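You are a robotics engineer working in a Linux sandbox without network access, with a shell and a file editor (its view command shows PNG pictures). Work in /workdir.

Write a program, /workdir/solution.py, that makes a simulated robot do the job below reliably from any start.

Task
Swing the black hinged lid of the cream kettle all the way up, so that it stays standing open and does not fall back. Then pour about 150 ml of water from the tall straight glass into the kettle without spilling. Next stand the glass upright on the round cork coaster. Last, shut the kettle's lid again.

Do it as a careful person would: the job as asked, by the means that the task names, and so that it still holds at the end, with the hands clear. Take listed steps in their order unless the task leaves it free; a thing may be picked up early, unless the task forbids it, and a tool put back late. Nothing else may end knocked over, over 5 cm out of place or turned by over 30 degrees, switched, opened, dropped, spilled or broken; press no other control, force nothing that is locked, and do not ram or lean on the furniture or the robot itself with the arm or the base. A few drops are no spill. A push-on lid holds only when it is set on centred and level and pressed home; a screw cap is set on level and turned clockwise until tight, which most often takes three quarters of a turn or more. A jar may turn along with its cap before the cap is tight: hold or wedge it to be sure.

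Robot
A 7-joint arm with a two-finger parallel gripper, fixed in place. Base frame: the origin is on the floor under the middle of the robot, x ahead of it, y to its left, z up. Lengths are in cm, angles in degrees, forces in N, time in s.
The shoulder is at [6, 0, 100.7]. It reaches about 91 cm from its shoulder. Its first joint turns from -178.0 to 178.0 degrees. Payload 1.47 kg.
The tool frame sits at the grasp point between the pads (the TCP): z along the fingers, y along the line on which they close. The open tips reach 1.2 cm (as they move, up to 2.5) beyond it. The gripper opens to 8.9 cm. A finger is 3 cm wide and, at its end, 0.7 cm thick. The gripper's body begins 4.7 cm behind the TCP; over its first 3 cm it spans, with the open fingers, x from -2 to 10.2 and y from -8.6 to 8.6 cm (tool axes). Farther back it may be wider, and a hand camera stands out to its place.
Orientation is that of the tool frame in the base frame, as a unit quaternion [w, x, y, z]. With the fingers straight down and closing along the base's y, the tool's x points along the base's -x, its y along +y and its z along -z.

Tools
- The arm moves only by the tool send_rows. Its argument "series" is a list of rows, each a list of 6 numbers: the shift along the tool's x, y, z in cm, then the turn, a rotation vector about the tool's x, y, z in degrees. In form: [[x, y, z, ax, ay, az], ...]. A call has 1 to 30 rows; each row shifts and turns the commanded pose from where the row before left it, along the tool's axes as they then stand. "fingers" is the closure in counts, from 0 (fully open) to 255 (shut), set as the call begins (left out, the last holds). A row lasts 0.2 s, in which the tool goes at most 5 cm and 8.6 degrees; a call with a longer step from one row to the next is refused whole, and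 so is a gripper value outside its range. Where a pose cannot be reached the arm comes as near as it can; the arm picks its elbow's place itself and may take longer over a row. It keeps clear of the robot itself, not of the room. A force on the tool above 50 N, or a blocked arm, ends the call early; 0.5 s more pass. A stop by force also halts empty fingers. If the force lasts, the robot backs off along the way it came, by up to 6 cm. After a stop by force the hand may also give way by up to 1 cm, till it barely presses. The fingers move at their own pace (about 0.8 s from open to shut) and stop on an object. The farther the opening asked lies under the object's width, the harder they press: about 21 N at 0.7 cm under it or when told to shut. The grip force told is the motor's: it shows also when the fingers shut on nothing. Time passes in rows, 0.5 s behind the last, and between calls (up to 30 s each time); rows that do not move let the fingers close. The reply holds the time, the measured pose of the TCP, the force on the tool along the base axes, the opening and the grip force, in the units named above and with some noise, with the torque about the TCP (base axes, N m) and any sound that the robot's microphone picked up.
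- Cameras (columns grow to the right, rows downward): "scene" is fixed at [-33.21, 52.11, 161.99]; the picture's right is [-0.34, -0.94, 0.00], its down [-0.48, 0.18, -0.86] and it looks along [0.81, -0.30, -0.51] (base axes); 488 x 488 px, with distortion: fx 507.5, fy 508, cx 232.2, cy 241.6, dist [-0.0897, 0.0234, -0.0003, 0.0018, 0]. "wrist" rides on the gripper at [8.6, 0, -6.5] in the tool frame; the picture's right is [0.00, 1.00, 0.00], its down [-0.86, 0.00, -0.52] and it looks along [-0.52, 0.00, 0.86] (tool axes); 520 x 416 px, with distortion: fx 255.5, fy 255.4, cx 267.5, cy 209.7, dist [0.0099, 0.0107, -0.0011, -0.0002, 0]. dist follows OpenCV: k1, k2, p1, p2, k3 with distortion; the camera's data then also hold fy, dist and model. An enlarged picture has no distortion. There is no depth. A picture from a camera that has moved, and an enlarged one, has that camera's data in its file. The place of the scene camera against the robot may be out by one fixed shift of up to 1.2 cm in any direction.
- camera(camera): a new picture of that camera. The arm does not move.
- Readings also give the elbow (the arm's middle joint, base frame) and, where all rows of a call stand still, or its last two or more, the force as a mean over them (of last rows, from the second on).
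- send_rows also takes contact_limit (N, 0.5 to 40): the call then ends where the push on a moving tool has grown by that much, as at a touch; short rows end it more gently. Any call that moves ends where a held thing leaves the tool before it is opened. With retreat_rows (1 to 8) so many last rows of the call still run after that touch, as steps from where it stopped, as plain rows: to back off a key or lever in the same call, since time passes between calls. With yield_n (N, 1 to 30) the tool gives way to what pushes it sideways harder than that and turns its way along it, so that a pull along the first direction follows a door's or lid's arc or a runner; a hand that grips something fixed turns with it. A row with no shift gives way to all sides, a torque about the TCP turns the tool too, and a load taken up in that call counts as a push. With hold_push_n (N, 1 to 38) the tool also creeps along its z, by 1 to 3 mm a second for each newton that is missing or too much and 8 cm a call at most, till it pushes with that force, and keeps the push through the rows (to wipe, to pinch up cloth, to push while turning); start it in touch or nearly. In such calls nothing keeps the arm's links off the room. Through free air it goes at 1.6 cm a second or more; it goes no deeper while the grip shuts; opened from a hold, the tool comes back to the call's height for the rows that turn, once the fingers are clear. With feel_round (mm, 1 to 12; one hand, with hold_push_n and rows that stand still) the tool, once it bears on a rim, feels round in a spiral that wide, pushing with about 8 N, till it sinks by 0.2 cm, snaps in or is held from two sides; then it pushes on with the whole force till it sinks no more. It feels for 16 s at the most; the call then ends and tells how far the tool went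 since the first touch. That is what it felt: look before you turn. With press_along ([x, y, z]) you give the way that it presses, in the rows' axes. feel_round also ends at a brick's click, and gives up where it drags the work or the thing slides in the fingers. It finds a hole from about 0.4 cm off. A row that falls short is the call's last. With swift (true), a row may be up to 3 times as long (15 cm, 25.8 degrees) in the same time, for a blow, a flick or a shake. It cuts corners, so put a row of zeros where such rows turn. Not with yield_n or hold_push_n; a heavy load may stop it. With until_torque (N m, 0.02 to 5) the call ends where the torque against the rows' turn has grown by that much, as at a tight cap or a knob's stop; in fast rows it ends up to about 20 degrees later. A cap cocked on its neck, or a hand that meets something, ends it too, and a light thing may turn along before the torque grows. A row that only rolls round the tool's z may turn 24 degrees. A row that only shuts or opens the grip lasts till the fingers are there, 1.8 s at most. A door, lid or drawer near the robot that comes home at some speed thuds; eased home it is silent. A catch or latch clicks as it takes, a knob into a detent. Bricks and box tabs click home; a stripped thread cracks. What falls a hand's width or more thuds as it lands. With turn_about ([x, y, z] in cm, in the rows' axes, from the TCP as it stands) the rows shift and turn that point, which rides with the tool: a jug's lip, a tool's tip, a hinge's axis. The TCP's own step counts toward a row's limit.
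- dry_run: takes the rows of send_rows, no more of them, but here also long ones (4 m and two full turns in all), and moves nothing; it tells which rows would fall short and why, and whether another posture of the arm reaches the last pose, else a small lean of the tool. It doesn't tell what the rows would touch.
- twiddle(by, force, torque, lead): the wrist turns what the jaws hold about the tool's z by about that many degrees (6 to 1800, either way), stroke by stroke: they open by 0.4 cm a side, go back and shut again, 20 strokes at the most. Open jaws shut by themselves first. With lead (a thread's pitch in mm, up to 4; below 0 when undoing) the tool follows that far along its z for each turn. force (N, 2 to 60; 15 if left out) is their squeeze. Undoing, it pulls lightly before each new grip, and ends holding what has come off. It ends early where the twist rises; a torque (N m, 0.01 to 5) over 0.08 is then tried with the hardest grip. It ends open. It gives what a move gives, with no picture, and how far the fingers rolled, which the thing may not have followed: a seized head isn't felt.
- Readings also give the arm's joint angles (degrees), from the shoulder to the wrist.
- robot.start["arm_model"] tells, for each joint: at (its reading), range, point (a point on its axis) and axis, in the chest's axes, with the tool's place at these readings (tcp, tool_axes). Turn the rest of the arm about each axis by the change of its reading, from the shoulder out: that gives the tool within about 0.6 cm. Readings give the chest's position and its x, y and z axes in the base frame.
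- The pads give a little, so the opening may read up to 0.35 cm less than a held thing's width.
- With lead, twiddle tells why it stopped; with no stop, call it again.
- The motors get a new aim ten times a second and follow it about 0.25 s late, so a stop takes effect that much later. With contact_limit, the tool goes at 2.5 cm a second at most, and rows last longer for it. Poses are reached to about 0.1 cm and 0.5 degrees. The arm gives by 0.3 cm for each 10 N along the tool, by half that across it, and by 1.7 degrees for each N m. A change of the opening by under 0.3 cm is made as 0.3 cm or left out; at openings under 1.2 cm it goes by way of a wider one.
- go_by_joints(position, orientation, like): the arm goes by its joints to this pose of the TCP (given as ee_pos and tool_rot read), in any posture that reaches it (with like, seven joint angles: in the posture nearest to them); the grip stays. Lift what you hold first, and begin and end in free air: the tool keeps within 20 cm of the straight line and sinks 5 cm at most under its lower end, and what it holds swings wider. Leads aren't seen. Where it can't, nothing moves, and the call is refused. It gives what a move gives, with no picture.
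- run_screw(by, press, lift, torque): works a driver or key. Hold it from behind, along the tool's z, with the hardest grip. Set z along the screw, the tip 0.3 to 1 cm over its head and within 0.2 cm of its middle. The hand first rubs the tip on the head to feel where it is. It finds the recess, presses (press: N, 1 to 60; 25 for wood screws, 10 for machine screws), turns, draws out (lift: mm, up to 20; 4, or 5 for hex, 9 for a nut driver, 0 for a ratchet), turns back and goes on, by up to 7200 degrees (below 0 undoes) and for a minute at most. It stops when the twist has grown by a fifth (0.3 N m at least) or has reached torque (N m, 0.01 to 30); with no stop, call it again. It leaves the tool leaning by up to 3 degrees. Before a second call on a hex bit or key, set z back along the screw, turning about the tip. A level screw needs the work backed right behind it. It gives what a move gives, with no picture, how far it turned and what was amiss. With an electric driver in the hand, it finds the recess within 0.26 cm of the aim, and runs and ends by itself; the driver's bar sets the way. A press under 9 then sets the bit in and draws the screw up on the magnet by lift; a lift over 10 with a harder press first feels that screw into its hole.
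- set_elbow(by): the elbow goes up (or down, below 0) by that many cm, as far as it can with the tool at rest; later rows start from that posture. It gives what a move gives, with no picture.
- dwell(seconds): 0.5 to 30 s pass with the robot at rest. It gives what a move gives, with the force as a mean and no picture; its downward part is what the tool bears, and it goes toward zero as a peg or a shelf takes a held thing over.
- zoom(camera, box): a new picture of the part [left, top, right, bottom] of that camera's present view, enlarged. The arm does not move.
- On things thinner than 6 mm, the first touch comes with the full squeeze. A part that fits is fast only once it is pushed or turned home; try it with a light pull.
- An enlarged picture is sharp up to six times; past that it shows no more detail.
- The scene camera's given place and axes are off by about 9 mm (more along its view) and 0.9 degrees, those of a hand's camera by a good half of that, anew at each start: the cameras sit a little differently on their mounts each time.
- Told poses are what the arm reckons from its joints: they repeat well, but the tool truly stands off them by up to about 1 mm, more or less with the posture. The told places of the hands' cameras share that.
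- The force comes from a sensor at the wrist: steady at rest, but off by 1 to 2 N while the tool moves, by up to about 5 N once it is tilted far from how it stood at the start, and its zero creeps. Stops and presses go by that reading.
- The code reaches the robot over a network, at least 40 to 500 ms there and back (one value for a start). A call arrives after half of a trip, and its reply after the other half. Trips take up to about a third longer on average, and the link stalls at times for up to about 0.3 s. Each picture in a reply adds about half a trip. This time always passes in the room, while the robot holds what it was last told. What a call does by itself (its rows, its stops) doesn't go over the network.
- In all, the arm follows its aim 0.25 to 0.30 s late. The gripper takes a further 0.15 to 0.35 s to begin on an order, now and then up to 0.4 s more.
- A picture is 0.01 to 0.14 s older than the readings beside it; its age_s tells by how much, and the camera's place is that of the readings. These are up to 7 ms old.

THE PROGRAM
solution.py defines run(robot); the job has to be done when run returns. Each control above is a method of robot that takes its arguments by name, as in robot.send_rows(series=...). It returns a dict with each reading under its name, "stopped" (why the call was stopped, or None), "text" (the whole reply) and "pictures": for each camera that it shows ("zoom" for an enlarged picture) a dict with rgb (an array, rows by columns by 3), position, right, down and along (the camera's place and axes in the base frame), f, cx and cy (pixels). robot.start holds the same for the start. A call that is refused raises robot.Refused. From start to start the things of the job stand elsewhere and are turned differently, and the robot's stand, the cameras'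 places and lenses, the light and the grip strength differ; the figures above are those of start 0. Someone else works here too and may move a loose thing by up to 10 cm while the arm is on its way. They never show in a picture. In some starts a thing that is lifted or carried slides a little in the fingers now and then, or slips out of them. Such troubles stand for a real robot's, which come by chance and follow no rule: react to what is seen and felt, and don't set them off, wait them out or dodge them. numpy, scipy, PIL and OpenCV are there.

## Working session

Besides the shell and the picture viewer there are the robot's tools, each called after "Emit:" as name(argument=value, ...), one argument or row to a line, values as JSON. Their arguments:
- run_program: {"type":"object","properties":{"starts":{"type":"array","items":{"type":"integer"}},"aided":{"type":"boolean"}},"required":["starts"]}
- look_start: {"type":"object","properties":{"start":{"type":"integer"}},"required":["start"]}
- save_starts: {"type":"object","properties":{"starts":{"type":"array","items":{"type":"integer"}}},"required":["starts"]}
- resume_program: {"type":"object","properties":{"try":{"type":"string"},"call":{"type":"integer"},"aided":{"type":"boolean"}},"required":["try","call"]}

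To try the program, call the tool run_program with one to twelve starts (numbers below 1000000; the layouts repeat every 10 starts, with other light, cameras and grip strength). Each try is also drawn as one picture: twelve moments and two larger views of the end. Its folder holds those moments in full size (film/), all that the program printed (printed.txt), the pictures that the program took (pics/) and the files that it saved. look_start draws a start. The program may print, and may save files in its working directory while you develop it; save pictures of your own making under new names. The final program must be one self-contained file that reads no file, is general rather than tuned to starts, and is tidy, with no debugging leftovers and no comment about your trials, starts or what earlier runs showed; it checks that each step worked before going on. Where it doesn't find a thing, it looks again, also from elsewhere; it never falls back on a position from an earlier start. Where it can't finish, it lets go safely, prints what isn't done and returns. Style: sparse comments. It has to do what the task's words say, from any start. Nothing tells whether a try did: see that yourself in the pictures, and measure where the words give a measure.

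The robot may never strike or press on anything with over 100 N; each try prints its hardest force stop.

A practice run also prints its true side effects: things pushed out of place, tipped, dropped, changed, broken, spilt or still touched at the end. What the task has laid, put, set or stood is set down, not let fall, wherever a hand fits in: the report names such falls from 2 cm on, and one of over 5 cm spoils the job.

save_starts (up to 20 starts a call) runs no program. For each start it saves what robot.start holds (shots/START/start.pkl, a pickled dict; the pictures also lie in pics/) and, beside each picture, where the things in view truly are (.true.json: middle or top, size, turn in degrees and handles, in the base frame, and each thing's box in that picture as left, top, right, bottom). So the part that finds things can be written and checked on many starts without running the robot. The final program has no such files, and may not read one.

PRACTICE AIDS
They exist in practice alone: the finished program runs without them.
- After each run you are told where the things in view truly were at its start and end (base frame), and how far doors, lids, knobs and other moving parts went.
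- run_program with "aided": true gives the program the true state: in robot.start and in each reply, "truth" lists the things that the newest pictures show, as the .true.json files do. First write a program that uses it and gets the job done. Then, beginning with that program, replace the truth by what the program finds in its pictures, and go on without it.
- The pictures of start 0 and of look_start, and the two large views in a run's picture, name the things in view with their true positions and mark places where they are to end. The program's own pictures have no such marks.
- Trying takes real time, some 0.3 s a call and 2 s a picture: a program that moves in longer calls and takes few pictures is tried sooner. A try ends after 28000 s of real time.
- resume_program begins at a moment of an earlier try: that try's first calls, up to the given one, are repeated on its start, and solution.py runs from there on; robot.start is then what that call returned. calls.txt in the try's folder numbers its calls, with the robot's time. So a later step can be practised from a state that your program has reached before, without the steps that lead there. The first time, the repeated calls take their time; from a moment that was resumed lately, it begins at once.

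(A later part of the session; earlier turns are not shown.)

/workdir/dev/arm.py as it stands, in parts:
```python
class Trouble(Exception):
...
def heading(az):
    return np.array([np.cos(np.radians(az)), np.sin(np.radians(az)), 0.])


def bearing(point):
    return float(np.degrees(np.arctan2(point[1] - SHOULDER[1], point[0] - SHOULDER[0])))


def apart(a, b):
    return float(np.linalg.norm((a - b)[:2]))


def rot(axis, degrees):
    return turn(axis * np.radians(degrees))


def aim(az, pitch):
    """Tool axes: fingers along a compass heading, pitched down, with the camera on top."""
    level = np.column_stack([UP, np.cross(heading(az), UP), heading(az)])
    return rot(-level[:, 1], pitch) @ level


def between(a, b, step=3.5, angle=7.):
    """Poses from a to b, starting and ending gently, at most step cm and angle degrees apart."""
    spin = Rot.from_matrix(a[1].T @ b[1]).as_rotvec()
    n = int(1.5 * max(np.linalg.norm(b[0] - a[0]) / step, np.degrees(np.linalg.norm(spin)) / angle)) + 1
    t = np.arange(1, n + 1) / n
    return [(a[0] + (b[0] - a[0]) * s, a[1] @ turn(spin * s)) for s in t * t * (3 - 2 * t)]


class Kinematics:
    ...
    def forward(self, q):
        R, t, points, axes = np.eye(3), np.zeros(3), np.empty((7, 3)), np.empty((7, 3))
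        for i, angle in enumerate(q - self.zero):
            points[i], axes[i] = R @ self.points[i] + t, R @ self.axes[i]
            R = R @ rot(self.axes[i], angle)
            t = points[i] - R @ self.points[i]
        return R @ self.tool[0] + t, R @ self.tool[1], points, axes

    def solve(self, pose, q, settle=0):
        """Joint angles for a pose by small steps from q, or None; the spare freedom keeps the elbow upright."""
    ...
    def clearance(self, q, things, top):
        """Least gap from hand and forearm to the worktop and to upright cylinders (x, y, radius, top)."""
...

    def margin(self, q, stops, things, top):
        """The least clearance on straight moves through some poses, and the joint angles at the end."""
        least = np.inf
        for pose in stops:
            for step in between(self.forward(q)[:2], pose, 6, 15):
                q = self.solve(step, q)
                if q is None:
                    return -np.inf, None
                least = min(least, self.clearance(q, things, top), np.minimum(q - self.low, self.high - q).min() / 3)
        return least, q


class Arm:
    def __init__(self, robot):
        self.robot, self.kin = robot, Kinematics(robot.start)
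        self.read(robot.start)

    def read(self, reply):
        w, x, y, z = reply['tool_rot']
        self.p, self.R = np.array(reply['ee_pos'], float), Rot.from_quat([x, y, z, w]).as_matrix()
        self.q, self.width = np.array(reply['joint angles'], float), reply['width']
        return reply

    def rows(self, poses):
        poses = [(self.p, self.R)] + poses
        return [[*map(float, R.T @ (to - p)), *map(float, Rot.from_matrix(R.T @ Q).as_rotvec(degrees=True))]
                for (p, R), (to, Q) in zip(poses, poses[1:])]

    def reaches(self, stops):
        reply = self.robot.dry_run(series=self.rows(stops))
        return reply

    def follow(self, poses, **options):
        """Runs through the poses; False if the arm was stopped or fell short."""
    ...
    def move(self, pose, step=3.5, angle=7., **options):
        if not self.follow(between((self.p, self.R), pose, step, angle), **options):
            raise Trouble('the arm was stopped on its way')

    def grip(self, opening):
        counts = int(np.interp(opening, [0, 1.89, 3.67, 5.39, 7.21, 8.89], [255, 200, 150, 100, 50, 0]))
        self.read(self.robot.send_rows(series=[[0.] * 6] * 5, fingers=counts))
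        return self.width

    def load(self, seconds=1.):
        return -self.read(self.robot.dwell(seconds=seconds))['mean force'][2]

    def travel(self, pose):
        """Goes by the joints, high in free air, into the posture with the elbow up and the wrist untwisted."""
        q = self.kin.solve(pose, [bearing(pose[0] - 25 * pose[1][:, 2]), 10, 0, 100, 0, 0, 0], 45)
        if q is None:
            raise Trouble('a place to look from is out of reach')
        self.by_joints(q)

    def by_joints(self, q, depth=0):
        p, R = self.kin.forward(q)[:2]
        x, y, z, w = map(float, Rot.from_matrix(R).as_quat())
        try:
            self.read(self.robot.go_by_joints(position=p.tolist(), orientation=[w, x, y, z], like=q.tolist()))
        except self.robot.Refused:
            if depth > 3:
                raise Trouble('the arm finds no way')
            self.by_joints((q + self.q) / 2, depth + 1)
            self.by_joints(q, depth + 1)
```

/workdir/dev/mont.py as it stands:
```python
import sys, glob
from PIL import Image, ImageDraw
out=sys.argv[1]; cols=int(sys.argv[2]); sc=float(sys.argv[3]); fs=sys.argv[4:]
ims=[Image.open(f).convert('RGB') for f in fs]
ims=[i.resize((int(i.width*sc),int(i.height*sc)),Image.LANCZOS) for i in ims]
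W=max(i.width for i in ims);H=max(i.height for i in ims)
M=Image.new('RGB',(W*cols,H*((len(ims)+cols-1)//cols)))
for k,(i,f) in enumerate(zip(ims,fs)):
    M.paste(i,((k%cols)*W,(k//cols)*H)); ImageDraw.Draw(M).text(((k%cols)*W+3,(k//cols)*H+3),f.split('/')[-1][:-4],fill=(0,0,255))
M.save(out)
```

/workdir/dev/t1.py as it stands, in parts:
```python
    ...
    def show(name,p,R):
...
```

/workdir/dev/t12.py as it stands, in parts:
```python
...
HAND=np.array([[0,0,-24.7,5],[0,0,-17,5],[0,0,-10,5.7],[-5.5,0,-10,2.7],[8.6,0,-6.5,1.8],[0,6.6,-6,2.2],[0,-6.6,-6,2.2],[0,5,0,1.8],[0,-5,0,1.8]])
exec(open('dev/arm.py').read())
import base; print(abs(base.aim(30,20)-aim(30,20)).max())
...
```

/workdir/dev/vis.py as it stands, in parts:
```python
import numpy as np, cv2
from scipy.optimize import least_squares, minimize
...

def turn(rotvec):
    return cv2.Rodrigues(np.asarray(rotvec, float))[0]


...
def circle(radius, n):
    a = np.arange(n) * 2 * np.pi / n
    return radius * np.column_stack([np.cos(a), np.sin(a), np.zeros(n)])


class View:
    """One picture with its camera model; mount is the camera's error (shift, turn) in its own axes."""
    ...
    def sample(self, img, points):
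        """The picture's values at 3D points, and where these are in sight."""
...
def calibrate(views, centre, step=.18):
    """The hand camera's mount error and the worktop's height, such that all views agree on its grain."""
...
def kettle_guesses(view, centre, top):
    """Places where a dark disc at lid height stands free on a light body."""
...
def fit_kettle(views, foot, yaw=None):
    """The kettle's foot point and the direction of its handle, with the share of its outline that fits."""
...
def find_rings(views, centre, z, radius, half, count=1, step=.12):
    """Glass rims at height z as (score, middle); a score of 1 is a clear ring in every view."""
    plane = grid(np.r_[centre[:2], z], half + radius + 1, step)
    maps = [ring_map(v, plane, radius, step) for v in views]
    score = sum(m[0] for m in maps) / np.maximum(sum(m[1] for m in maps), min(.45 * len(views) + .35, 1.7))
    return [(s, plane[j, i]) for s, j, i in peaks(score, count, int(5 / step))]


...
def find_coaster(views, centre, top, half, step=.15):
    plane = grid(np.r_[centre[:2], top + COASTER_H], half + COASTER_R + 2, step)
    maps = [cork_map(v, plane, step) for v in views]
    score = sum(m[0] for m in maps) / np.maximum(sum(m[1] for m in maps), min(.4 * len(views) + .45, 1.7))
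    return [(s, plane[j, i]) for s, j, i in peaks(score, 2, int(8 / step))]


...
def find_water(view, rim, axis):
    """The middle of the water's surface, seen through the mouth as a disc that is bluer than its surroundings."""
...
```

```bash
cd /workdir
python3 - <<'E'
s=open('dev/vis.py').read()
a=s.index("import numpy"); b=s.index("def turn(")
head='''"""Opens the kettle, pours 150 ml into it from the tall glass, stands the glass on the coaster, shuts the lid."""
import cv2
import numpy as np
from scipy.optimize import brentq, least_squares
from scipy.spatial.transform import Rotation as Rot

TARGET_ML = 150.
UP = np.array([0., 0., 1.])

# The robot: shoulder, hand camera, the hand as balls (x, y, z, radius), its mast and base as cylinders.
SHOULDER = np.array([6., 0., 0.])
CAM_AT = np.array([8.6, 0., -6.5])
CAM_AXES = np.array([[0, -.857, -.516], [1, 0, 0], [0, -.516, .857]])
HAND = np.array([[0, 0, -24.7, 5], [0, 0, -17, 5], [0, 0, -10, 5.7], [-5.5, 0, -10, 2.7], [8.6, 0, -6.5, 1.8],
                 [0, 6.6, -6, 2.2], [0, -6.6, -6, 2.2], [0, 5, 0, 1.8], [0, -5, 0, 1.8]])
OWN_BODY = [[-6, 16, 2.5, 200], [6, 0, 6.3, 107]]
OPEN = 8.89

# Sizes of things. The kettle's axes start on the worktop under its middle, with x towards the handle.
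USUAL_WORKTOP = 91.
LID_Z, LID_R, LID_SWING = 21.3, 5.9, 82.
KNOB, HINGE, KNOB_WIDTH = np.array([-1.3, 0, 23.8]), np.array([6.17, 0, 21.5]), 2.4
HANDLE = np.array([[7.7, 0, 19.45], [8.4, 0, 19.5], [9.1, 0, 19.5], [9.9, 0, 19.4], [10.7, 0, 19.], [11.4, 0, 18.4],
                   [11.9, 0, 17.5], [12.2, 0, 16.3], [12.3, 0, 15.], [12.35, 0, 13.5], [12.4, 0, 12.]])
HANDLE_R = 1.17
COASTER_R, COASTER_H = 5., .6
GLASS_H, GLASS_R, BORE_R, BORE_DEPTH = 15., 3.17, 2.9, 13.8
GOBLET_H, GOBLET_RIM_R, GOBLET_R = 17., 3.15, 4.3
GRIP_HEIGHT, GRIP_PITCH = 8., 20.


'''
s=head+s[b:]
s+='''

def lid_stands(view, foot, yaw):
    """Whether the place of the raised lid is dark, compared with the kettle's body."""
    axes = rot(UP, yaw)
    disc = np.r_[circle(1.5, 6), circle(3.2, 12)] + [-HINGE[0], 0, 0]
    lid, seen = view.sample(view.grey, foot + (HINGE + disc @ rot(np.array([0., 1, 0]), LID_SWING).T) @ axes.T)
    towards = (view.pos - foot) * [1, 1, 0] / apart(view.pos, foot)
    body, _ = view.sample(view.grey, np.array([foot + 6.3 * rot(UP, a) @ towards + z * UP
                                               for a in (-40, -20, 0, 20, 40) for z in (16, 18)]))
    return np.quantile(lid, .6) / np.median(body)


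def capacity(tilt):
    """The water (ml) that the glass can hold when it is tipped by this angle."""
    x = (np.arange(200) + .5) / 100 - 1
    depth = np.maximum(BORE_DEPTH - BORE_R * (1 - x) * np.tan(np.radians(tilt)), 0)
    return float((2 * np.sqrt(1 - x * x) * depth).sum() / 100 * BORE_R ** 2)


def tilt_for(volume):
    return brentq(lambda tilt: capacity(tilt) - np.clip(volume, 5, capacity(1)), 0, 89.5)
'''
open('dev/vis.py','w').write(s)
s=open('dev/arm.py').read()
a=s.index("    def margin("); b=s.index("class Arm")
s=s[:a]+'''    def path(self, q, stops):
        """Joint angles along straight moves through some poses; empty if one is out of reach."""
        path = [q]
        for pose in stops:
            for step in between(self.forward(path[-1])[:2], pose, 6, 15):
                path.append(self.solve(step, path[-1]))
                if path[-1] is None:
                    return []
        return path

    def margin(self, path, things, top):
        return min((min(self.clearance(q, things, top), np.minimum(q - self.low, self.high - q).min() / 3 + 1)
                    for q in path), default=-np.inf)


'''+s[b:]
s=s.replace("[bearing(pose[0] - 25 * pose[1][:, 2]), 10, 0, 100, 0, 0, 0], 45)","[bearing(pose[0] - 25 * pose[1][:, 2]), 10, 0, 100, 0, 0, 0], 30)")
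open('dev/arm.py','w').write(s)
E
cat > dev/job.py <<'E'


class Job:
    def __init__(self, robot):
        self.robot, self.arm = robot, Arm(robot)
        self.mount, self.top = np.zeros(6), USUAL_WORKTOP
        self.kettle = self.yaw = self.glass = self.coaster = self.goblet = None
        self.held = None
        self.full = self.left = None

    def look(self, box=None):
        reply = self.robot.zoom(camera='wrist', box=box) if box else self.robot.camera(camera='wrist')
        return View(reply['pictures']['zoom' if box else 'wrist'], self.mount, self.arm.width)

    def over(self, point, height):
        return np.r_[point[:2], self.top + height]

    def facing(self):
        """The heading along the lid's hinge that leads away from the robot."""
        return self.yaw + 90 * np.sign(heading(self.yaw + 90) @ (self.kettle - SHOULDER))

    def by_kettle(self, to_handle, ahead, height):
        return self.kettle + to_handle * heading(self.yaw) + ahead * heading(self.facing()) + height * UP

    def station(self, height):
        """A pose in front of the kettle, with the wrist straight."""
        p = self.by_kettle(-6, -16, height)
        return p, aim(bearing(p), GRIP_PITCH)

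    def things(self, glass=None):
        things = OWN_BODY + [[*self.kettle[:2], 7.6, self.top + 32], [*self.by_kettle(10, 0, 0)[:2], 3.5, self.top + 21]]
        return things + [[*p[:2], radius, self.top + height] for p, radius, height
                         in ((self.goblet, GOBLET_R, GOBLET_H), (glass, GLASS_R, GLASS_H)) if p is not None]

    # Finding things

    def spot_kettle(self):
        scene = View(self.robot.start['pictures']['scene'])
        hints = [bearing(p) for _, p in kettle_guesses(scene, SHOULDER, self.top) if 45 < apart(p, SHOULDER) < 85]
        for az in hints + [45, 0, 90, -45, -90]:
            self.arm.travel((self.over(SHOULDER + 42 * heading(az), 41), aim(az, 40)))
            view = self.look()
            for _, foot in kettle_guesses(view, SHOULDER, self.top):
                foot, yaw, quality = fit_kettle([view], foot)
                if quality > .45 and apart(foot, SHOULDER) < 85:
                    self.kettle, self.yaw = foot, yaw
                    return
        raise Trouble('the kettle is nowhere to be seen')

    def survey(self):
        """Pictures of the worktop in front of the kettle, from several sides."""
        az, views = bearing(self.kettle), []
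        for side, out, height, turned, pitch, roll in ((0, 43, 40, 0, 60, 0), (0, 43, 40, 0, 60, 65), (0, 43, 40, 0, 60, -65),
                                                       (-16, 47, 35, 20, 35, 0), (20, 47, 35, -15, 35, 0), (0, 42, 31, 0, 28, 0),
                                                       (0, 28, 36, 0, 55, 0)):
            pose = self.over(SHOULDER + out * heading(az + side), height), aim(az + turned, pitch) @ rot(UP, roll)
            q = self.arm.posture(pose)
            if q is not None and self.arm.kin.clearance(q, self.things(), self.top) > 2:
                self.arm.by_joints(q)
                views.append(self.look())
        return views

    def get_bearings(self):
        self.spot_kettle()
        for _ in range(3):
            views = self.survey()
            mount, top, agree = calibrate(views, self.by_kettle(0, -20, 0))
            if agree > 40:
                break
        else:
            raise Trouble('the pictures of the worktop do not agree')
        self.mount, self.top = mount, top
        self.kettle = self.over(self.kettle, 0)
        self.find_kettle(views)
        self.find_loose_things(views)

    def find_kettle(self, views):
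        foot, yaw, quality = fit_kettle(views, self.kettle, self.yaw)
        if quality < .45:
            guesses = [p for _, p in kettle_guesses(views[-1], self.kettle, self.top) if apart(p, self.kettle) < 15]
            foot, yaw, quality = max([fit_kettle(views, p) for p in guesses] + [(foot, yaw, quality)], key=lambda f: f[2])
        if quality >= .45:
            self.kettle, self.yaw = foot, yaw
        return quality >= .45

    def find_loose_things(self, views):
        middle = self.by_kettle(0, -25, 0)
        found = (find_rings(views, middle, self.top + GLASS_H - .1, GLASS_R - .12, 32)[0],
                 find_rings(views, middle, self.top + GOBLET_H - .1, GOBLET_RIM_R, 32)[0],
                 find_coaster(views, middle, self.top, 32)[0])
        self.glass, self.goblet, self.coaster = (self.over(p, 0) if score > least else None
                                                 for (score, p), least in zip(found, (.25, .35, .8)))

    def search(self, what):
        for _ in range(3):
            if getattr(self, what) is not None:
                return getattr(self, what)
            self.find_loose_things(self.survey())
        raise Trouble(f'the {what} is nowhere to be seen')

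    # The lid

    def knob_pose(self, angle, back=0.):
        """The hand's pose on the knob with the lid raised by this angle, or drawn back from there."""
        R = aim(self.facing(), 45)
        knob, hinge = (self.kettle + rot(UP, self.yaw) @ p for p in (KNOB, HINGE))
        p = knob - UP - R @ [-1.5, 0, 2.45] + back * (UP - .6 * heading(self.facing()))
        swing = rot(heading(self.yaw + 90), angle)
        return hinge + swing @ (p - hinge), swing @ R

    def lid_is_up(self):
        """Looks at the kettle from above the station and notes where it stands."""
        for height in (30, 34, 27):
            self.arm.travel(self.station(height))
            view = self.look()
            if self.find_kettle([view]):
                return lid_stands(view, self.kettle, self.yaw) < .5
        raise Trouble('the kettle cannot be made out')

    def swing_lid(self, start, end):
        arm = self.arm
        arm.move(self.knob_pose(start, 7), fingers=counts(4))
        before = self.kettle
        if start == 0:
            if not self.find_kettle([self.look()]) or apart(before, self.kettle) > 1.5:
                return
        arm.move(self.knob_pose(start, 2.5))
        if arm.follow(between((arm.p, arm.R), self.knob_pose(start), .7), contact_limit=5):
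            if abs(arm.grip(0) - KNOB_WIDTH) < .5:
                t = np.arange(1, 31) / 30
                arm.follow([self.knob_pose(start + (end - start) * s) for s in t * t * (3 - 2 * t)], contact_limit=15)
                start = end
        arm.grip(3.7)
        arm.move((arm.p - 5 * arm.R[:, 2], arm.R), 1.5)
        arm.move((arm.p + 4 * UP - 7 * heading(self.facing()), arm.R))
        arm.move(self.station(30), angle=8, fingers=0)

    def set_lid(self, up):
        for _ in range(4):
            if self.lid_is_up() == up:
                return
            self.swing_lid(*((0, LID_SWING) if up else (LID_SWING, 0)))
        raise Trouble('the lid does not ' + ('stay open' if up else 'shut'))

    # The glass

    def approach(self, foot, az):
        """Poses to look down on a glass, to wait in front of it and to hold it."""
        p, R = foot + GRIP_HEIGHT * UP, aim(az, GRIP_PITCH)
        return (p - 6 * heading(az) + 15 * UP, aim(az, 50)), (p - 9 * R[:, 2], R), (p, R)

    def plan_grasp(self):
        kin, options = self.arm.kin, []
        for offset in range(-60, 61, 10):
            az, side = bearing(self.glass) + offset, np.clip(offset / 25, -1, 1)
            hover, ready, grasp = self.approach(self.glass, az)
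            q = kin.solve(ready, [bearing(ready[0] - 25 * heading(az)), 10, 0, 140, -70 * side, -60, 30 * side], 20)
            rise = kin.path(q, [hover]) if q is not None else []
            if rise:
                carry = kin.path(q, [grasp, (grasp[0] + 4.5 * UP, grasp[1]), self.station(12.5)])
                way = rise + list(np.linspace(self.arm.q, rise[-1], 10))
                margin = min(kin.margin(way, self.things(self.glass), self.top), kin.margin(carry, self.things(), self.top))
                options.append((min(margin, 3) - abs(offset - 25) / 100, az, rise[-1]))
        return [option[1:] for option in sorted(options, key=lambda option: -option[0]) if option[0] > -1.5]

    def see_glass(self, views, reach):
        score, rim = find_rings(views, self.glass, self.top + GLASS_H - .1, GLASS_R - .12, reach, step=.08)[0]
        return self.over(rim, 0) if score > .35 else None

    def take_glass(self):
        arm = self.arm
        for _ in range(6):
            planned = self.search('glass')
            for az, q in self.plan_grasp()[:4]:
                arm.by_joints(q)
                _, ready, grasp = self.approach(planned, az)
                if arm.reaches([ready, grasp, (grasp[0] + 4.5 * UP, grasp[1]), self.station(12.5)]):
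                    break
            else:
                raise Trouble('the glass is out of reach')
            self.glass = self.see_glass([self.look()], 13)
            if self.glass is None or apart(self.glass, planned) > 2:
                continue
            hover, ready, _ = self.approach(self.glass, az)
            arm.move(ready, fingers=0)
            nearer = self.see_glass([self.look()], 3)
            if nearer is not None and apart(nearer, self.glass) < 1.5:
                self.glass = nearer
                if self.close_on_glass(self.approach(nearer, az)[2]):
                    return
                arm.grip(OPEN)
                arm.move(ready, 1.5)
            arm.move(hover)
        raise Trouble('the glass could not be taken')

    def close_on_glass(self, grasp):
        arm = self.arm
        if not arm.follow(between((arm.p, arm.R), grasp, 1), contact_limit=4):
            return False
        self.tare = arm.load()
        if abs(arm.grip(0) - 2 * GLASS_R) > .7:
            return False
        self.held = arm.R.T @ UP * (GLASS_H - GRIP_HEIGHT), arm.R.T @ UP
        lifted = arm.follow(between((arm.p, arm.R), (arm.p + 4.5 * UP, arm.R), .8))
        if lifted and abs(arm.width - 2 * GLASS_R) < .7 and arm.load() - self.tare > 1:
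            arm.move(self.station(12.5), 2, 4)
            return True
        self.held = None
        return False

    def glass_pose(self, rim, az, lean=np.eye(3)):
        """The hand's pose that puts the middle of the rim here, with the glass upright or turned by lean."""
        R = aim(az, GRIP_PITCH)
        R = lean @ turn(np.cross(R @ self.held[1], UP)) @ R
        return rim - R @ self.held[0], R

    def measure(self):
        """Notes how the glass sits in the fingers and returns the water in it (ml)."""
        arm = self.arm
        arm.load(1.5)
        rim, axis = arm.p + arm.R @ self.held[0], arm.R @ self.held[1]
        self.look()
        water, quality = find_water(self.look([130, 160, 410, 400]), rim, axis)
        return np.pi * BORE_R ** 2 * (BORE_DEPTH - np.linalg.norm(rim - water))

    def tipped(self, tilt):
        """The hand's pose with the lip over the kettle's mouth, as low as glass and fingers allow."""
        height = np.interp(tilt, [0, 20, 30, 40, 50, 60, 70, 80, 90], [17.3, 16.3, 13.5, 10.5, 8.8, 7.6, 6.8, 5.6, 4.6])
        lean = rot(heading(self.yaw + 90), tilt)
        lip = self.by_kettle(-2.8, -1, LID_Z + height - .3)
        return self.glass_pose(lip - GLASS_R * lean @ heading(self.yaw), self.facing(), lean)

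    def pour_once(self, tilt):
        arm = self.arm
        arm.move(self.station(31), 2.5)
        view = self.look()
        arm.move(self.tipped(0), 2)
        slow_from = min(tilt_for(self.left), tilt) - 6
        angles = np.r_[np.arange(2.5, slow_from, 2.5), np.arange(slow_from, tilt, .5), [tilt] * 15]
        poured = arm.follow([self.tipped(a) for a in angles])
        reached = np.degrees(np.arccos((arm.R @ self.held[1])[2]))
        arm.follow([self.tipped(a) for a in np.r_[np.arange(reached - 2.5, 0, -2.5), 0]])
        arm.move(self.station(31), 2.5)
        arm.move(self.station(12.5), 2.5)
        return reached

    def pour(self):
        self.left = self.measure()
        self.full = self.full or self.left
        goal, extra = self.full - TARGET_ML, 0
        for spare in (25, 4, 0, 0, -3):
            if self.left - goal < 7:
                return
            tilt = self.pour_once(tilt_for(goal + spare) + extra)
            before, self.left = self.left, self.measure()
            extra = tilt - tilt_for(self.left) if before - self.left > 4 else extra + 1.5

    def plan_placing(self):
        kin, options = self.arm.kin, []
        for offset in range(-60, 61, 10):
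            az = bearing(self.coaster) + offset
            hover, ready, grasp = self.approach(self.coaster + COASTER_H * UP, az)
            above = grasp[0] + 4 * UP, grasp[1]
            peek = grasp[0] - 8.5 * heading(az) + 7 * UP, aim(az, 50)
            stops = [above, peek, above, grasp, ready, hover]
            margin = kin.margin(kin.path(self.arm.q, stops), self.things(), self.top)
            options.append((min(margin, 3) - abs(offset - 25) / 100, az, stops))
        for margin, az, stops in sorted(options, key=lambda option: -option[0]):
            if margin > -1.5 and self.arm.reaches(stops):
                return az, stops
        raise Trouble('the coaster is out of reach')

    def place_glass(self):
        arm = self.arm
        az, (above, peek, *_) = self.plan_placing()
        arm.move(above, 2, 4)
        arm.move(peek, 2, 4)
        self.look()
        self.stand_glass(self.coaster + COASTER_H * UP, az)
        self.look()

    def stand_glass(self, foot, az):
        arm = self.arm
        arm.move(self.glass_pose(foot + (GLASS_H + 3) * UP, az), 2, 4)
        self.look()
        arm.move(self.glass_pose(foot + (GLASS_H + 1.2) * UP, az), 1)
        arm.follow([(arm.p - .2 * i * UP, arm.R) for i in range(1, 16)], contact_limit=2.5)
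        arm.grip(OPEN)
        self.held, self.glass = None, self.over(foot, 0)
        hover, ready, _ = self.approach(foot, az)
        arm.move((arm.p - 9 * arm.R[:, 2], arm.R), 1.5)
        self.look()
        arm.move(hover)

    def work(self):
        self.get_bearings()
        self.set_lid(True)
        self.take_glass()
        self.pour()
        self.place_glass()
        self.set_lid(False)


def run(robot):
    job = Job(robot)
    try:
        job.work()
    except Trouble as trouble:
        print('Not done:', trouble)
E
python3 - <<'E'
s=open('/workdir/dev/arm.py').read()
s=s.replace('''        counts = int(np.interp(opening, [0, 1.89, 3.67, 5.39, 7.21, 8.89], [255, 200, 150, 100, 50, 0]))
        self.read(self.robot.send_rows(series=[[0.] * 6] * 5, fingers=counts))''','''        self.read(self.robot.send_rows(series=[[0.] * 6] * 5, fingers=counts(opening)))''')
s=s.replace('''def between(''','''def counts(opening):
    return int(np.interp(opening, [0, 1.89, 3.67, 5.39, 7.21, OPEN], [255, 200, 150, 100, 50, 0]))


def between(''')
a=s.index("    def travel("); b=s.index("    def by_joints(")
s=s[:a]+'''    def posture(self, pose):
        """Joint angles with the elbow up and the wrist untwisted, or None."""
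        return self.kin.solve(pose, [bearing(pose[0] - 25 * pose[1][:, 2]), 10, 0, 100, 0, 0, 0], 30)

    def travel(self, pose):
        q = self.posture(pose)
        if q is None:
            raise Trouble('a place to look from is out of reach')
        self.by_joints(q)

'''+s[b:]
s=s.replace("        return reply\n\n    def follow","        print('DRY', {k: v for k, v in reply.items() if k != 'pictures'})\n        return True\n\n    def follow")
open('/workdir/dev/arm.py','w').write(s)
E
cat > dev/dbg.py <<'E'


# ---- dev only ----
import time as _time, sys as _sys, pickle as _pickle
np.set_printoptions(precision=2, suppress=True, linewidth=200)
_LOG, _PICS = [], []
def _log(*a): _LOG.append(' '.join(f'{x:.2f}' if isinstance(x, float) else str(x) for x in a))
def _wrap(owner, name, show):
    f = getattr(owner, name) if owner else globals()[name]
    def g(*a, **k):
        r = f(*a, **k)
        try: _log(f'[{name}]', *show(r, *a, **k))
        except Exception as e: _log(name, 'LOGERR', e)
        return r
    setattr(owner, name, g) if owner else globals().__setitem__(name, g)
_wrap(None, 'calibrate', lambda r, *a, **k: r)
_wrap(None, 'fit_kettle', lambda r, *a, **k: (len(a[0]), *r))
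_wrap(None, 'find_rings', lambda r, *a, **k: (len(a[0]), *r[0]) if a[4] > 2 else ())
_wrap(None, 'find_coaster', lambda r, *a, **k: (len(a[0]), *r[0], r[1][0]))
_wrap(None, 'lid_stands', lambda r, *a, **k: (float(r),))
_wrap(None, 'find_water', lambda r, v, rim, axis: (r[0] - rim, r[1]))
_wrap(Arm, 'grip', lambda r, *a: (float(a[1]), r))
_wrap(Arm, 'load', lambda r, *a: (r,))
_wrap(Arm, 'by_joints', lambda r, s, q, *a: (q.round(), (s.q - q).round() if np.abs(s.q - q).max() > 3 else '', s.last['t'], s.last['stopped'] or ''))
_wrap(Arm, 'follow', lambda r, s, poses, **k: (r, len(poses), s.q.round(), 'err', s.p - poses[-1][0], s.last['t'], s.last['wrist_force'], (s.last['stopped'] or '')[:70], [k for k in s.last if 'reach' in k or 'sound' in k or 'heard' in k]))
_wrap(Job, 'measure', lambda r, s: (r, 'geo tilt', tilt_for(r)))
_wrap(Job, 'pour_once', lambda r, s, t: (float(t), r, 'cap', capacity(r)))
_read = Arm.read
def _r(s, reply):
    s.last = reply
    return _read(s, reply)
Arm.read = _r
_look = Job.look
def _l(s, box=None):
    v = _look(s, box)
    _PICS.append(dict(by=_sys._getframe(1).f_code.co_name, box=box, p=s.arm.p, R=s.arm.R, width=s.arm.width, mount=s.mount, top=s.top, held=s.held, kettle=s.kettle, yaw=s.yaw, glass=s.glass, coaster=s.coaster))
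    _log('PIC', len(_PICS), _PICS[-1]['by'])
    return v
Job.look = _l
_run = run
def run(robot):
    try:
        _run(robot)
    finally:
        open('log.txt', 'w').write('\n'.join(l for l in _LOG if not l.endswith(']') or len(l) > 14))
        _pickle.dump(_PICS, open('pics.pkl', 'wb'))
        print(' | '.join(l for l in _LOG if l.startswith(('[measure', '[pour_once'))))
E
cat > dev/build.sh <<'E'
cd /workdir; cat dev/vis.py dev/arm.py dev/job.py > dev/sol.py; cp dev/sol.py solution.py; [ -n "$1" ] && cat dev/dbg.py >> solution.py; python3 -c "import ast;ast.parse(open('solution.py').read())"
E
sh dev/build.sh dbg; python3 -c "
import sys; sys.path.insert(0,'dev')
from sol import *
print([(t,round(capacity(t))) for t in (0,40,60,65,70,75,80,85)], tilt_for(64))"
```

```text
[(0, 365), (40, 300), (60, 232), (65, 200), (70, 156), (75, 107), (80, 61), (85, 22)] 79.63522778057924
```

Emit:
run_program(
  starts=[0],
)

```text
start 0: the program ran to its end; ended at 234 s after 96 calls; force stops 0; side effects: none; picture: runs/009_start0/film.png
truly, at the start (base frame, cm): kettle lid middle [54.0, 44.8, 112.5], turned to -0.0 degrees (shut 0.0, open 82.0); tall glass middle [36.7, 38.4, 98.5], turned 17.0 degrees; kettle middle [56.0, 42.8, 102.4], turned -45.0 degrees; coaster top [22.8, 31.3, 91.6], turned 143.0 degrees
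truly, at the end (base frame, cm): kettle lid middle [53.9, 44.9, 112.5], turned to -0.0 degrees (shut 0.0, open 82.0); tall glass middle [22.6, 31.5, 99.1], turned 39.0 degrees; kettle middle [55.9, 42.9, 102.4], turned -44.0 degrees; coaster top [22.8, 31.3, 91.6], turned 143.0 degrees; kettle switch middle [50.9, 34.3, 94.8], turned to 0.0 degrees (shut 0.0, open 14.0); used goblet middle [56.1, 21.4, 99.5], turned -135.0 degrees; kettle base middle [53.7, 45.0, 92.1], turned -45.0 degrees; kettle base plug middle [59.2, 66.3, 110.0], turned -45.0 degrees; coaster middle [22.8, 31.3, 91.3], turned 143.0 degrees; sponge middle [44.4, 11.9, 92.6]; kettle base cord middle [58.3, 62.0, 95.6]
truly, parts that move: kettle lid turns from 0 (shut) to 82 (open) degrees: -0 at the start, -0 to 82 on the way, -0 at the end; kettle switch turns from 0 (shut) to 14 (open) degrees: 0 at the start, 0 to 0 on the way, 0 at the end; top sink unit drawer slides from 0 (shut) to 475 (open) mm: 0 at the start, 0 to 0 on the way, 0 at the end; second sink unit drawer slides from 0 (shut) to 475 (open) mm: 0 at the start, 0 to 0 on the way, 0 at the end; tap spout turns from 0 (shut) to 60 (open) degrees: 0 at the start, 0 to 0 on the way, 0 at the end
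DRY {'stopped': None, 'text': 'every row is in reach', 'every row is in reach': ''}
DRY {'stopped': None, 'text': 'every row is in reach', 'every row is in reach': ''}
Not done: the arm was stopped on its way
[measure] 205.46 geo tilt 64.29 | [pour_once] 77.80 77.52 cap 83.01 | [measure] 83.85 geo tilt 77.43 | [pour_once] 80.25 80.09 cap 60.04 | [measure] 58.59 geo tilt 80.26
```

```bash
cd /workdir; ls runs/009_start0; cut -c1-190 runs/009_start0/log.txt
```

```text
calls.txt
film
film.png
log.txt
pics
pics.pkl
printed.txt
solution.py
[by_joints] [ 43. -37.   0. 115.   0.  52.  -0.] [  96.   13.  -51.  -42.  130. -131. -149.] 7.10 
PIC 1 spot_kettle
[fit_kettle] 1 [53.93 44.91 91.  ] 315.80 0.93
[by_joints] [ 91. -23. -25.  82.  65.   0. -75.]  10.50 
[by_joints] [ 43. -21.   0.  92.   0.  79.  -0.]  13.30 
[by_joints] [ 43. -21.   0.  92.   0.  79.  -0.]  13.30 
PIC 2 survey
[by_joints] [ 44. -21.  -0.  92.  -0.  79.  65.]  16.00 
PIC 3 survey
[by_joints] [ 43. -21.   0.  92.   0.  79. -65.]  20.00 
PIC 4 survey
[by_joints] [ 10. -26.   0. 115.  48.  61. -66.]  22.40 
PIC 5 survey
[by_joints] [ 79. -26.  -0. 116. -48.  59.  64.] [-4.  0.  3. -0.  2. -1. -1.] 26.40 
PIC 6 survey
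[by_joints] [ 43. -48.   0. 147.   0.  20.  -0.]  29.10 
PIC 7 survey
[by_joints] [ 43. -54.  -0. 121.   0.  78.  -0.]  31.90 
PIC 8 survey
[calibrate] [-0.14  0.12 -0.1   0.12 -0.24  0.22] 91.00 1118
[fit_kettle] 7 [53.71 45.1  91.  ] 315.53 0.76
[find_rings] 7 0.76 [ 36.63  38.36 105.9 ]
[find_rings] 7 0.88 [ 55.97  21.46 107.9 ]
[find_coaster] 7 0.99 [22.55 31.45 91.6 ] 0.47
[by_joints] [ 50. -31.  -0. 144.   0.  -3.  -0.]  39.90 
PIC 9 lid_is_up
[fit_kettle] 1 [53.93 45.17 91.  ] 313.78 0.76
[lid_stands] 1.00
[follow] True 6 [44. -3.  0. 97. -0. 41.  1.] err [ 0.13 -0.05  0.04] 42.40 [-0.2, 0.1, -0.2]  []
PIC 10 swing_lid
[fit_kettle] 1 [53.52 44.96 91.  ] 314.90 0.73
[follow] True 3 [ 44.   0.   1. 101.  -0.  34.   0.] err [-0.02  0.03 -0.  ] 44.30 [-0.1, -0.2, -0.2]  []
[follow] True 7 [ 44.   3.   1. 101.   0.  31.  -1.] err [-0.06  0.04 -0.  ] 46.70 [-0.2, -0.3, -0.4]  []
[grip] 0.00 2.42
[follow] True 30 [ 18.  16.  -2.  91.  90.  73. -22.] err [-0.06  0.13 -0.02] 56.30 [-1.1, -0.3, -1.6]  []
[grip] 3.70 3.67
[follow] True 6 [ 14.  14.  -4.  93.  88.  79. -22.] err [0.02 0.05 0.04] 60.60 [-0.4, -0.1, -0.6]  []
[follow] True 4 [ 11.   2.  -6. 102.  86.  84. -20.] err [-0.06 -0.02 -0.08] 62.20 [-0.6, 0.0, -0.5]  []
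[follow] True 16 [ 23. -34.  29. 137.  71.   8. -56.] err [ 0.03 -0.04  0.03] 66.20 [-0.6, 0.2, -0.3]  []
[by_joints] [ 50. -31.  -0. 144.   0.  -3.  -0.] [-1. -0.  2.  0.  6. -0. -5.] 68.70 
PIC 11 lid_is_up
[fit_kettle] 1 [53.22 44.77 91.  ] 317.30 0.85
[lid_stands] 0.29
[by_joints] [   6.   -8.   23.  102. -146.  -59.  127.]  73.20 
PIC 12 take_glass
[find_rings] 1 0.99 [ 36.62  38.43 105.9 ]
[follow] True 7 [ 14. -10.  -2. 160. -73. -57.  30.] err [ 0.02 -0.08  0.02] 76.30 [0.0, 0.2, -0.3]  []
PIC 13 take_glass
[find_rings] 1 0.53 [ 36.61  38.5  105.9 ]
[follow] True 14 [ 22.   5.   6. 152. -52. -55.  18.] err [-0.11 -0.04 -0.  ] 81.60 [-0.4, -0.1, -0.3]  []
[load] 0.45
[grip] 0.00 6.09
[follow] True 9 [ 21.  -2.   6. 149. -61. -50.  31.] err [0.08 0.07 0.03] 88.50 [-0.3, 0.0, -5.2]  []
[load] 5.34
[follow] True 9 [ 23. -13.  22. 161. -10. -40.  10.] err [ 0.03 -0.07 -0.02] 92.90 [-0.3, 0.1, -5.4]  []
[load] 5.32
PIC 14 measure
PIC 15 measure
[find_water] [ 0.11  0.13 -6.02] 0.24
[measure] 205.46 geo tilt 64.29
[follow] True 12 [ 56. -33. -10. 142. -28.   1.  23.] err [-0.01 -0.04  0.01] 99.40 [-0.2, -0.2, -5.5]  []
PIC 16 pour_once
[follow] True 12 [ 57.  -3. -11. 116. -20.  -3.  20.] err [ 0.11 -0.05 -0.  ] 103.10 [-0.4, -0.3, -5.8]  []
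[follow] True 78 [ 98.  -2. -46. 110. 131.  20. -57.] err [ 0.08 -0.03  0.03] 121.30 [-0.1, 0.3, -4.3]  []
[follow] True 32 [ 50.  -3.  -4. 116. -25.  -4.  24.] err [-0.21  0.14  0.01] 129.40 [-0.5, 0.8, -4.2]  []
[follow] True 9 [ 56. -33. -10. 142. -29.   1.  23.] err [ 0.04 -0.05 -0.01] 132.00 [-0.1, 0.0, -4.3]  []
[follow] True 12 [ 21. -13.  24. 161. -11. -40.  11.] err [ 0.02 -0.03 -0.  ] 135.20 [-0.3, 0.1, -4.1]  []
[pour_once] 77.80 77.52 cap 83.01
[load] 4.07
PIC 17 measure
PIC 18 measure
[find_water] [  0.08   0.1  -10.63] 0.58
[measure] 83.85 geo tilt 77.43
[follow] True 12 [ 57. -33. -12. 142. -32.   1.  26.] err [-0.03  0.   -0.06] 141.80 [-0.4, -0.2, -4.3]  []
PIC 19 pour_once
[follow] True 12 [ 58.  -3. -12. 116. -25.  -4.  24.] err [ 0.07 -0.05  0.17] 146.30 [0.4, -0.2, -3.9]  []
[follow] True 61 [100.  -2. -48. 110. 134.  21. -58.] err [0.05 0.01 0.04] 161.80 [-0.2, 0.0, -3.7]  []
[follow] True 33 [ 56.  -3. -10. 116. -22.  -3.  21.] err [ 0.02  0.02 -0.02] 170.40 [-0.2, 0.3, -3.2]  []
[follow] True 10 [ 57. -33. -12. 142. -32.   0.  25.] err [ 0.04 -0.1  -0.1 ] 173.20 [0.1, -0.1, -3.8]  []
[follow] True 12 [ 19. -13.  25. 161. -11. -40.  12.] err [ 0.08 -0.09 -0.02] 176.50 [-0.1, -0.1, -3.7]  []
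[pour_once] 80.25 80.09 cap 60.04
[load] 3.68
PIC 20 measure
PIC 21 measure
[find_water] [  0.05   0.02 -11.58] 0.60
[measure] 58.59 geo tilt 80.26
[follow] True 17 [ 21. -16.  -4. 161. -91. -64.  36.] err [-0.03  0.03 -0.03] 184.30 [-0.2, 0.0, -3.6]  []
[follow] True 12 [   9.  -28.    5.  137. -135.  -69.   85.] err [ 0.   -0.02 -0.  ] 187.60 [-0.1, 0.0, -3.7]  []
PIC 22 place_glass
[follow] True 12 [ 21. -13.  -5. 162. -89. -65.  33.] err [-0.08  0.02  0.04] 191.20 [-0.1, 0.1, -3.9]  []
PIC 23 stand_glass
[follow] True 3 [ 21. -10.  -5. 164. -87. -66.  27.] err [-0.01 -0.07 -0.01] 193.10 [-0.2, -0.1, -3.7]  []
[follow] False 15 [ 21.  -7.  -5. 165. -85. -66.  23.] err [0.01 0.1  1.82] 195.60 [0.1, 0.1, -3.6] stopped in row 8: the force on the tool changed by as much as was aske []
[grip] 8.89 8.86
[follow] True 10 [  10.  -15.  -15.  163. -109.  -74.   33.] err [-0.05  0.01 -0.03] 200.80 [-0.1, 0.1, -0.2]  []
PIC 24 stand_glass
[follow] True 7 [   6.  -26.   12.  120. -135.  -77.   98.] err [0.04 0.   0.03] 203.50 [0.2, 0.1, -0.1]  []
PIC 25 place_glass
[by_joints] [ 49. -33.  -0. 145.   0.  -2.  -0.]  207.60 
PIC 26 lid_is_up
[fit_kettle] 1 [53.22 44.85 91.  ] 316.77 0.84
[lid_stands] 0.32
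[follow] True 19 [132. -51. -90.  91.  32.  49.  -2.] err [ 0.01 -0.13 -0.01] 212.70 [0.1, 0.1, -0.3]  []
[follow] True 3 [137. -51. -90.  93.  33.  42.  -2.] err [-0.11  0.09  0.02] 214.10 [0.0, 0.0, -0.5]  []
[follow] True 7 [140. -51. -90.  93.  34.  39.  -3.] err [ 0.08 -0.04  0.02] 216.40 [-0.3, 0.0, -0.5]  []
[grip] 0.00 2.42
[follow] True 30 [ 156.   -8. -108.  102.  -10.   31.    4.] err [0.07 0.03 0.03] 225.90 [4.5, 1.4, -2.2]  ['heard']
[grip] 3.70 3.67
[follow] True 5 [ 151.   12. -114.  103.   24.   38.  -18.] err [-0.13  0.    0.15] 230.50 [0.1, -0.1, -0.5]  []
[follow] True 4 [ 155.   32. -130.  107.   46.   54.  -32.] err [-0.05 -0.04 -0.02] 232.10 [-0.1, -0.2, -0.4]  []
[follow] False 5 [ 168.   41. -137.  124.   62.   39.  -43.] err [3.4  0.12 1.63] 234.10 [0.0, 0.0, -0.5]  ['out of reach, approached as far as the arm can']
```

View /workdir/runs/009_start0/film.png

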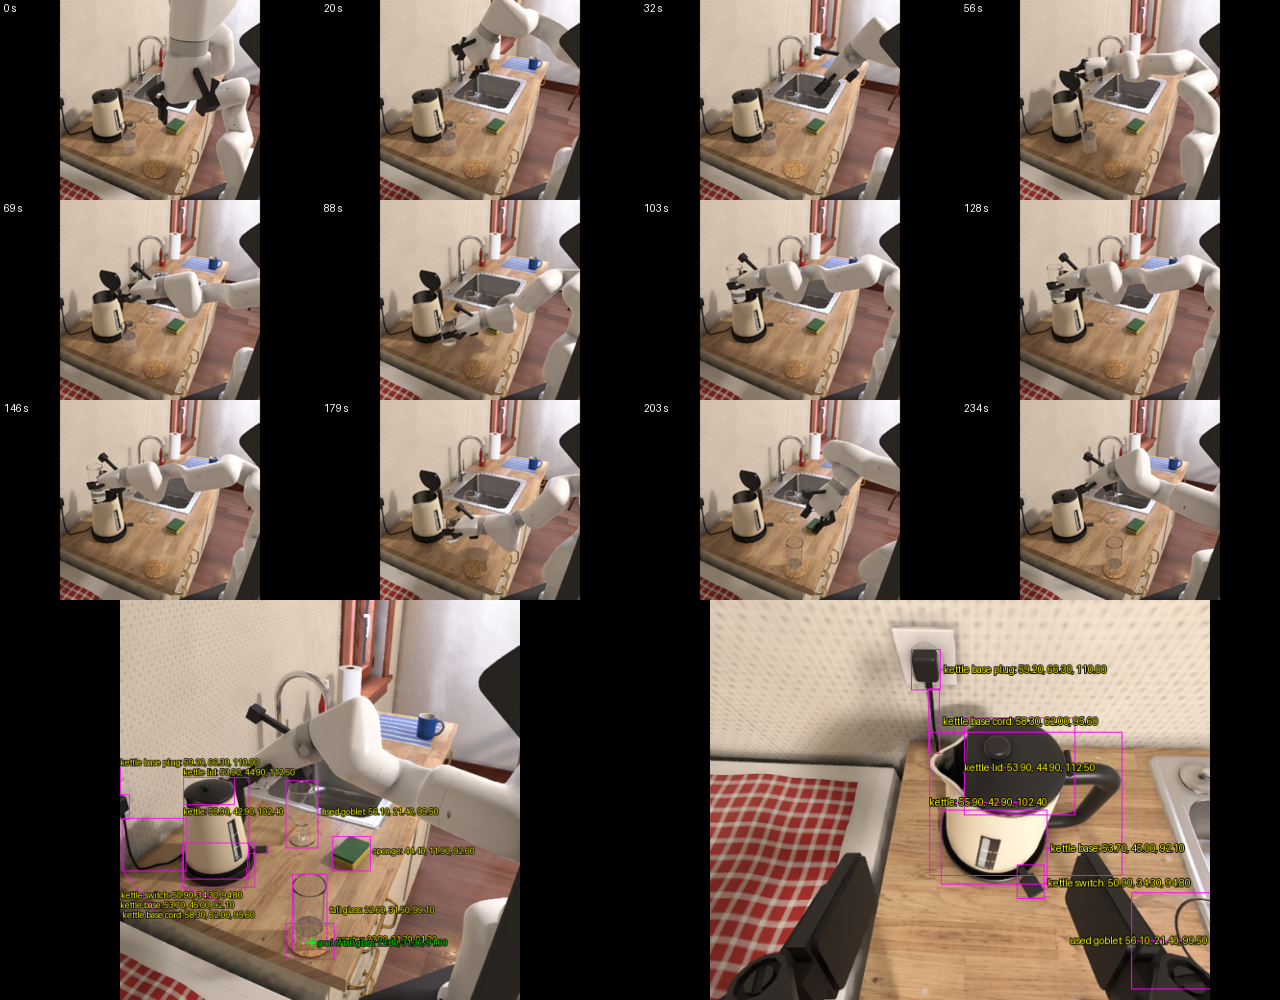

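```bash
cd /workdir; grep -i -E "heard|thud|click" runs/009_start0/calls.txt | cut -c1-300; tail -5 runs/009_start0/calls.txt | cut -c1-200; F=($(ls runs/009_start0/pics/*.png | grep -v 000_)); python3 dev/mont.py /tmp/m.png 4 .75 ${F[8]} ${F[10]} ${F[11]} ${F[12]} ${F[13]} ${F[14]} ${F[15]} ${F[20]} ${F[21]} ${F[22]} ${F[23]} ${F[24]}
```

```text
91 225.9 s send_rows
92 228.5 s send_rows
93 230.5 s send_rows
94 232.1 s send_rows
95 234.1 s send_rows
```

View /tmp/m.png

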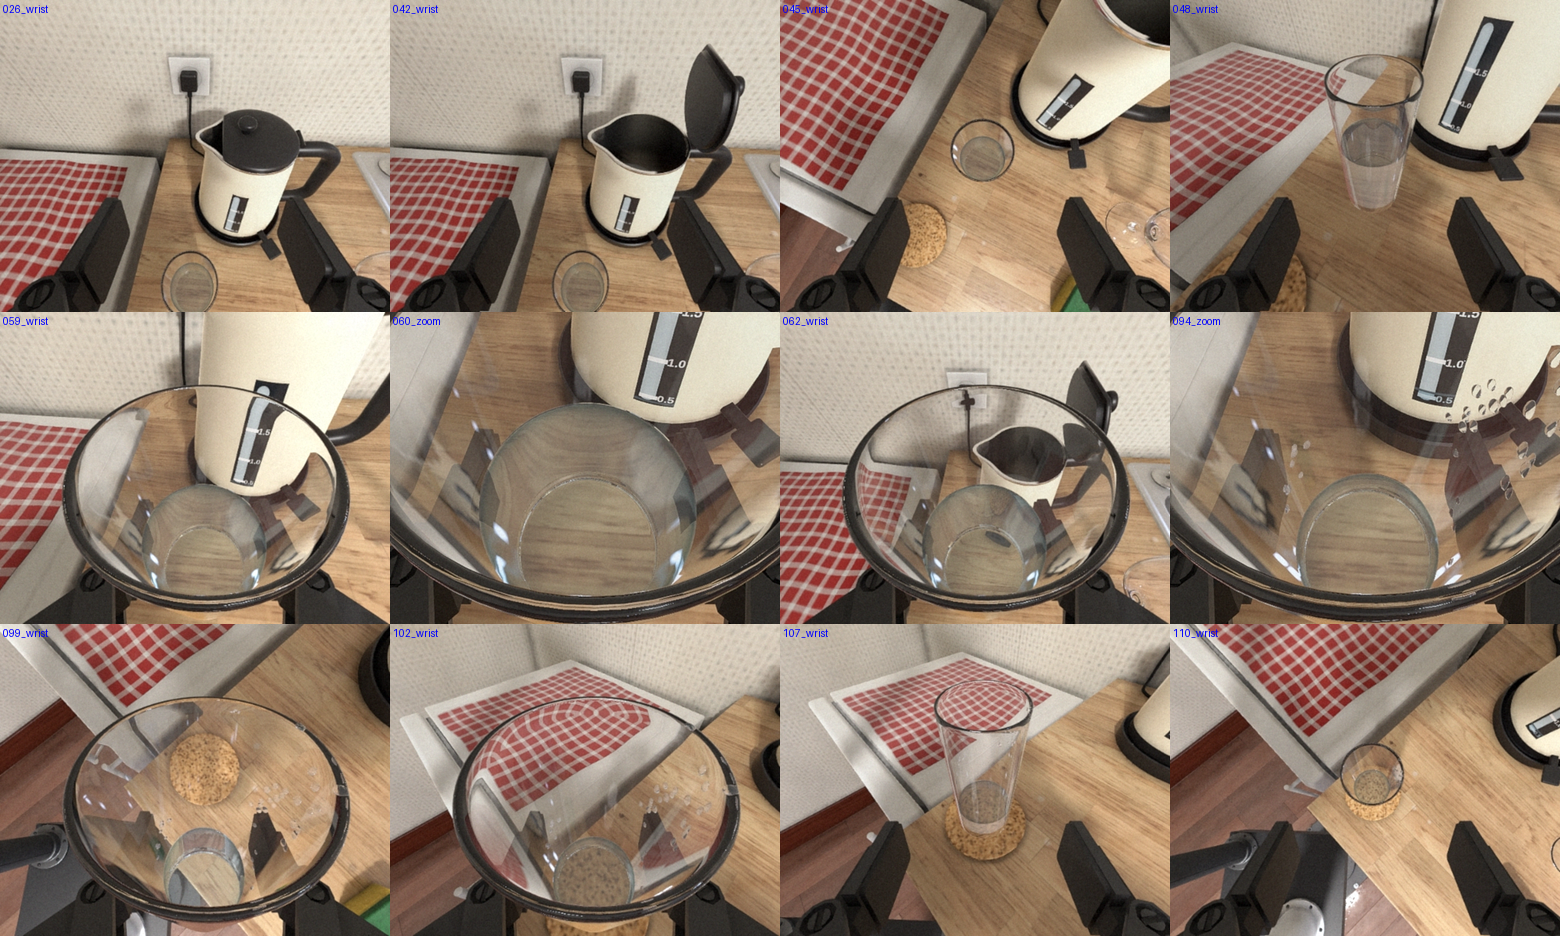

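```bash
cd /workdir; python3 - <<'E'
s=open('dev/arm.py').read()
a=s.index("    def by_joints(")
s=s[:a]+'''    def by_joints(self, goal, stride=70):
        """Goes to these joint angles in strides short enough to keep the arm on the direct way."""
        for q in np.linspace(self.q, goal, int(np.abs(goal - self.q).max() / stride) + 2)[1:]:
            p, R = self.kin.forward(q)[:2]
            x, y, z, w = map(float, Rot.from_matrix(R).as_quat())
            try:
                reply = self.robot.go_by_joints(position=p.tolist(), orientation=[w, x, y, z], like=q.tolist())
            except self.robot.Refused:
                if stride < 20:
                    raise Trouble('the arm finds no way')
                return self.by_joints(goal, stride / 2)
            if self.read(reply)['stopped']:
                raise Trouble('the arm was stopped on its way')
'''
a=s.index("        reply = self.robot.dry_run"); b=s.index("    def follow")
s=s[:a]+"        return 'every row is in reach' in self.robot.dry_run(series=self.rows(stops))['text']\n\n"+s[b:]
open('dev/arm.py','w').write(s)
s=open('dev/job.py').read()
s=s.replace('''        arm.move(self.knob_pose(start, 7), fingers=counts(4))
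''','''        p, R = self.knob_pose(start, 6)
        wait = p + 3 * UP - 6 * heading(self.facing()), R
        path = arm.kin.path(arm.posture(self.knob_pose(0, 6)), [wait])
        arm.by_joints(path[-1])
        arm.move(self.knob_pose(start, 6), fingers=counts(4))
''')
s=s.replace('''        arm.move((arm.p + 4 * UP - 7 * heading(self.facing()), arm.R))
        arm.move(self.station(30), angle=8, fingers=0)
''','''        arm.move((arm.p + 5 * UP - 6 * heading(self.facing()), arm.R), fingers=0)
''')
open('dev/job.py','w').write(s)
s=open('dev/dbg.py').read()
s=s.replace("[k for k in s.last if 'reach' in k or 'sound' in k or 'heard' in k]","[(k[:12], s.last[k]) for k in s.last if 'reach' in k or 'sound' in k or 'heard' in k] or ''")
s=s.replace("_wrap(Arm, 'grip'","_wrap(Arm, 'reaches', lambda r, *a: (r, '.'))\n_wrap(Arm, 'grip'")
s=s.replace("print(' | '.join(l for l in _LOG if l.startswith(('[measure', '[pour_once'))))","print(' '.join(l.split()[1] for l in _LOG if l.startswith(('[measure', '[pour_once'))))")
open('dev/dbg.py','w').write(s)
E
sh dev/build.sh dbg
```

```text
(no output)
```

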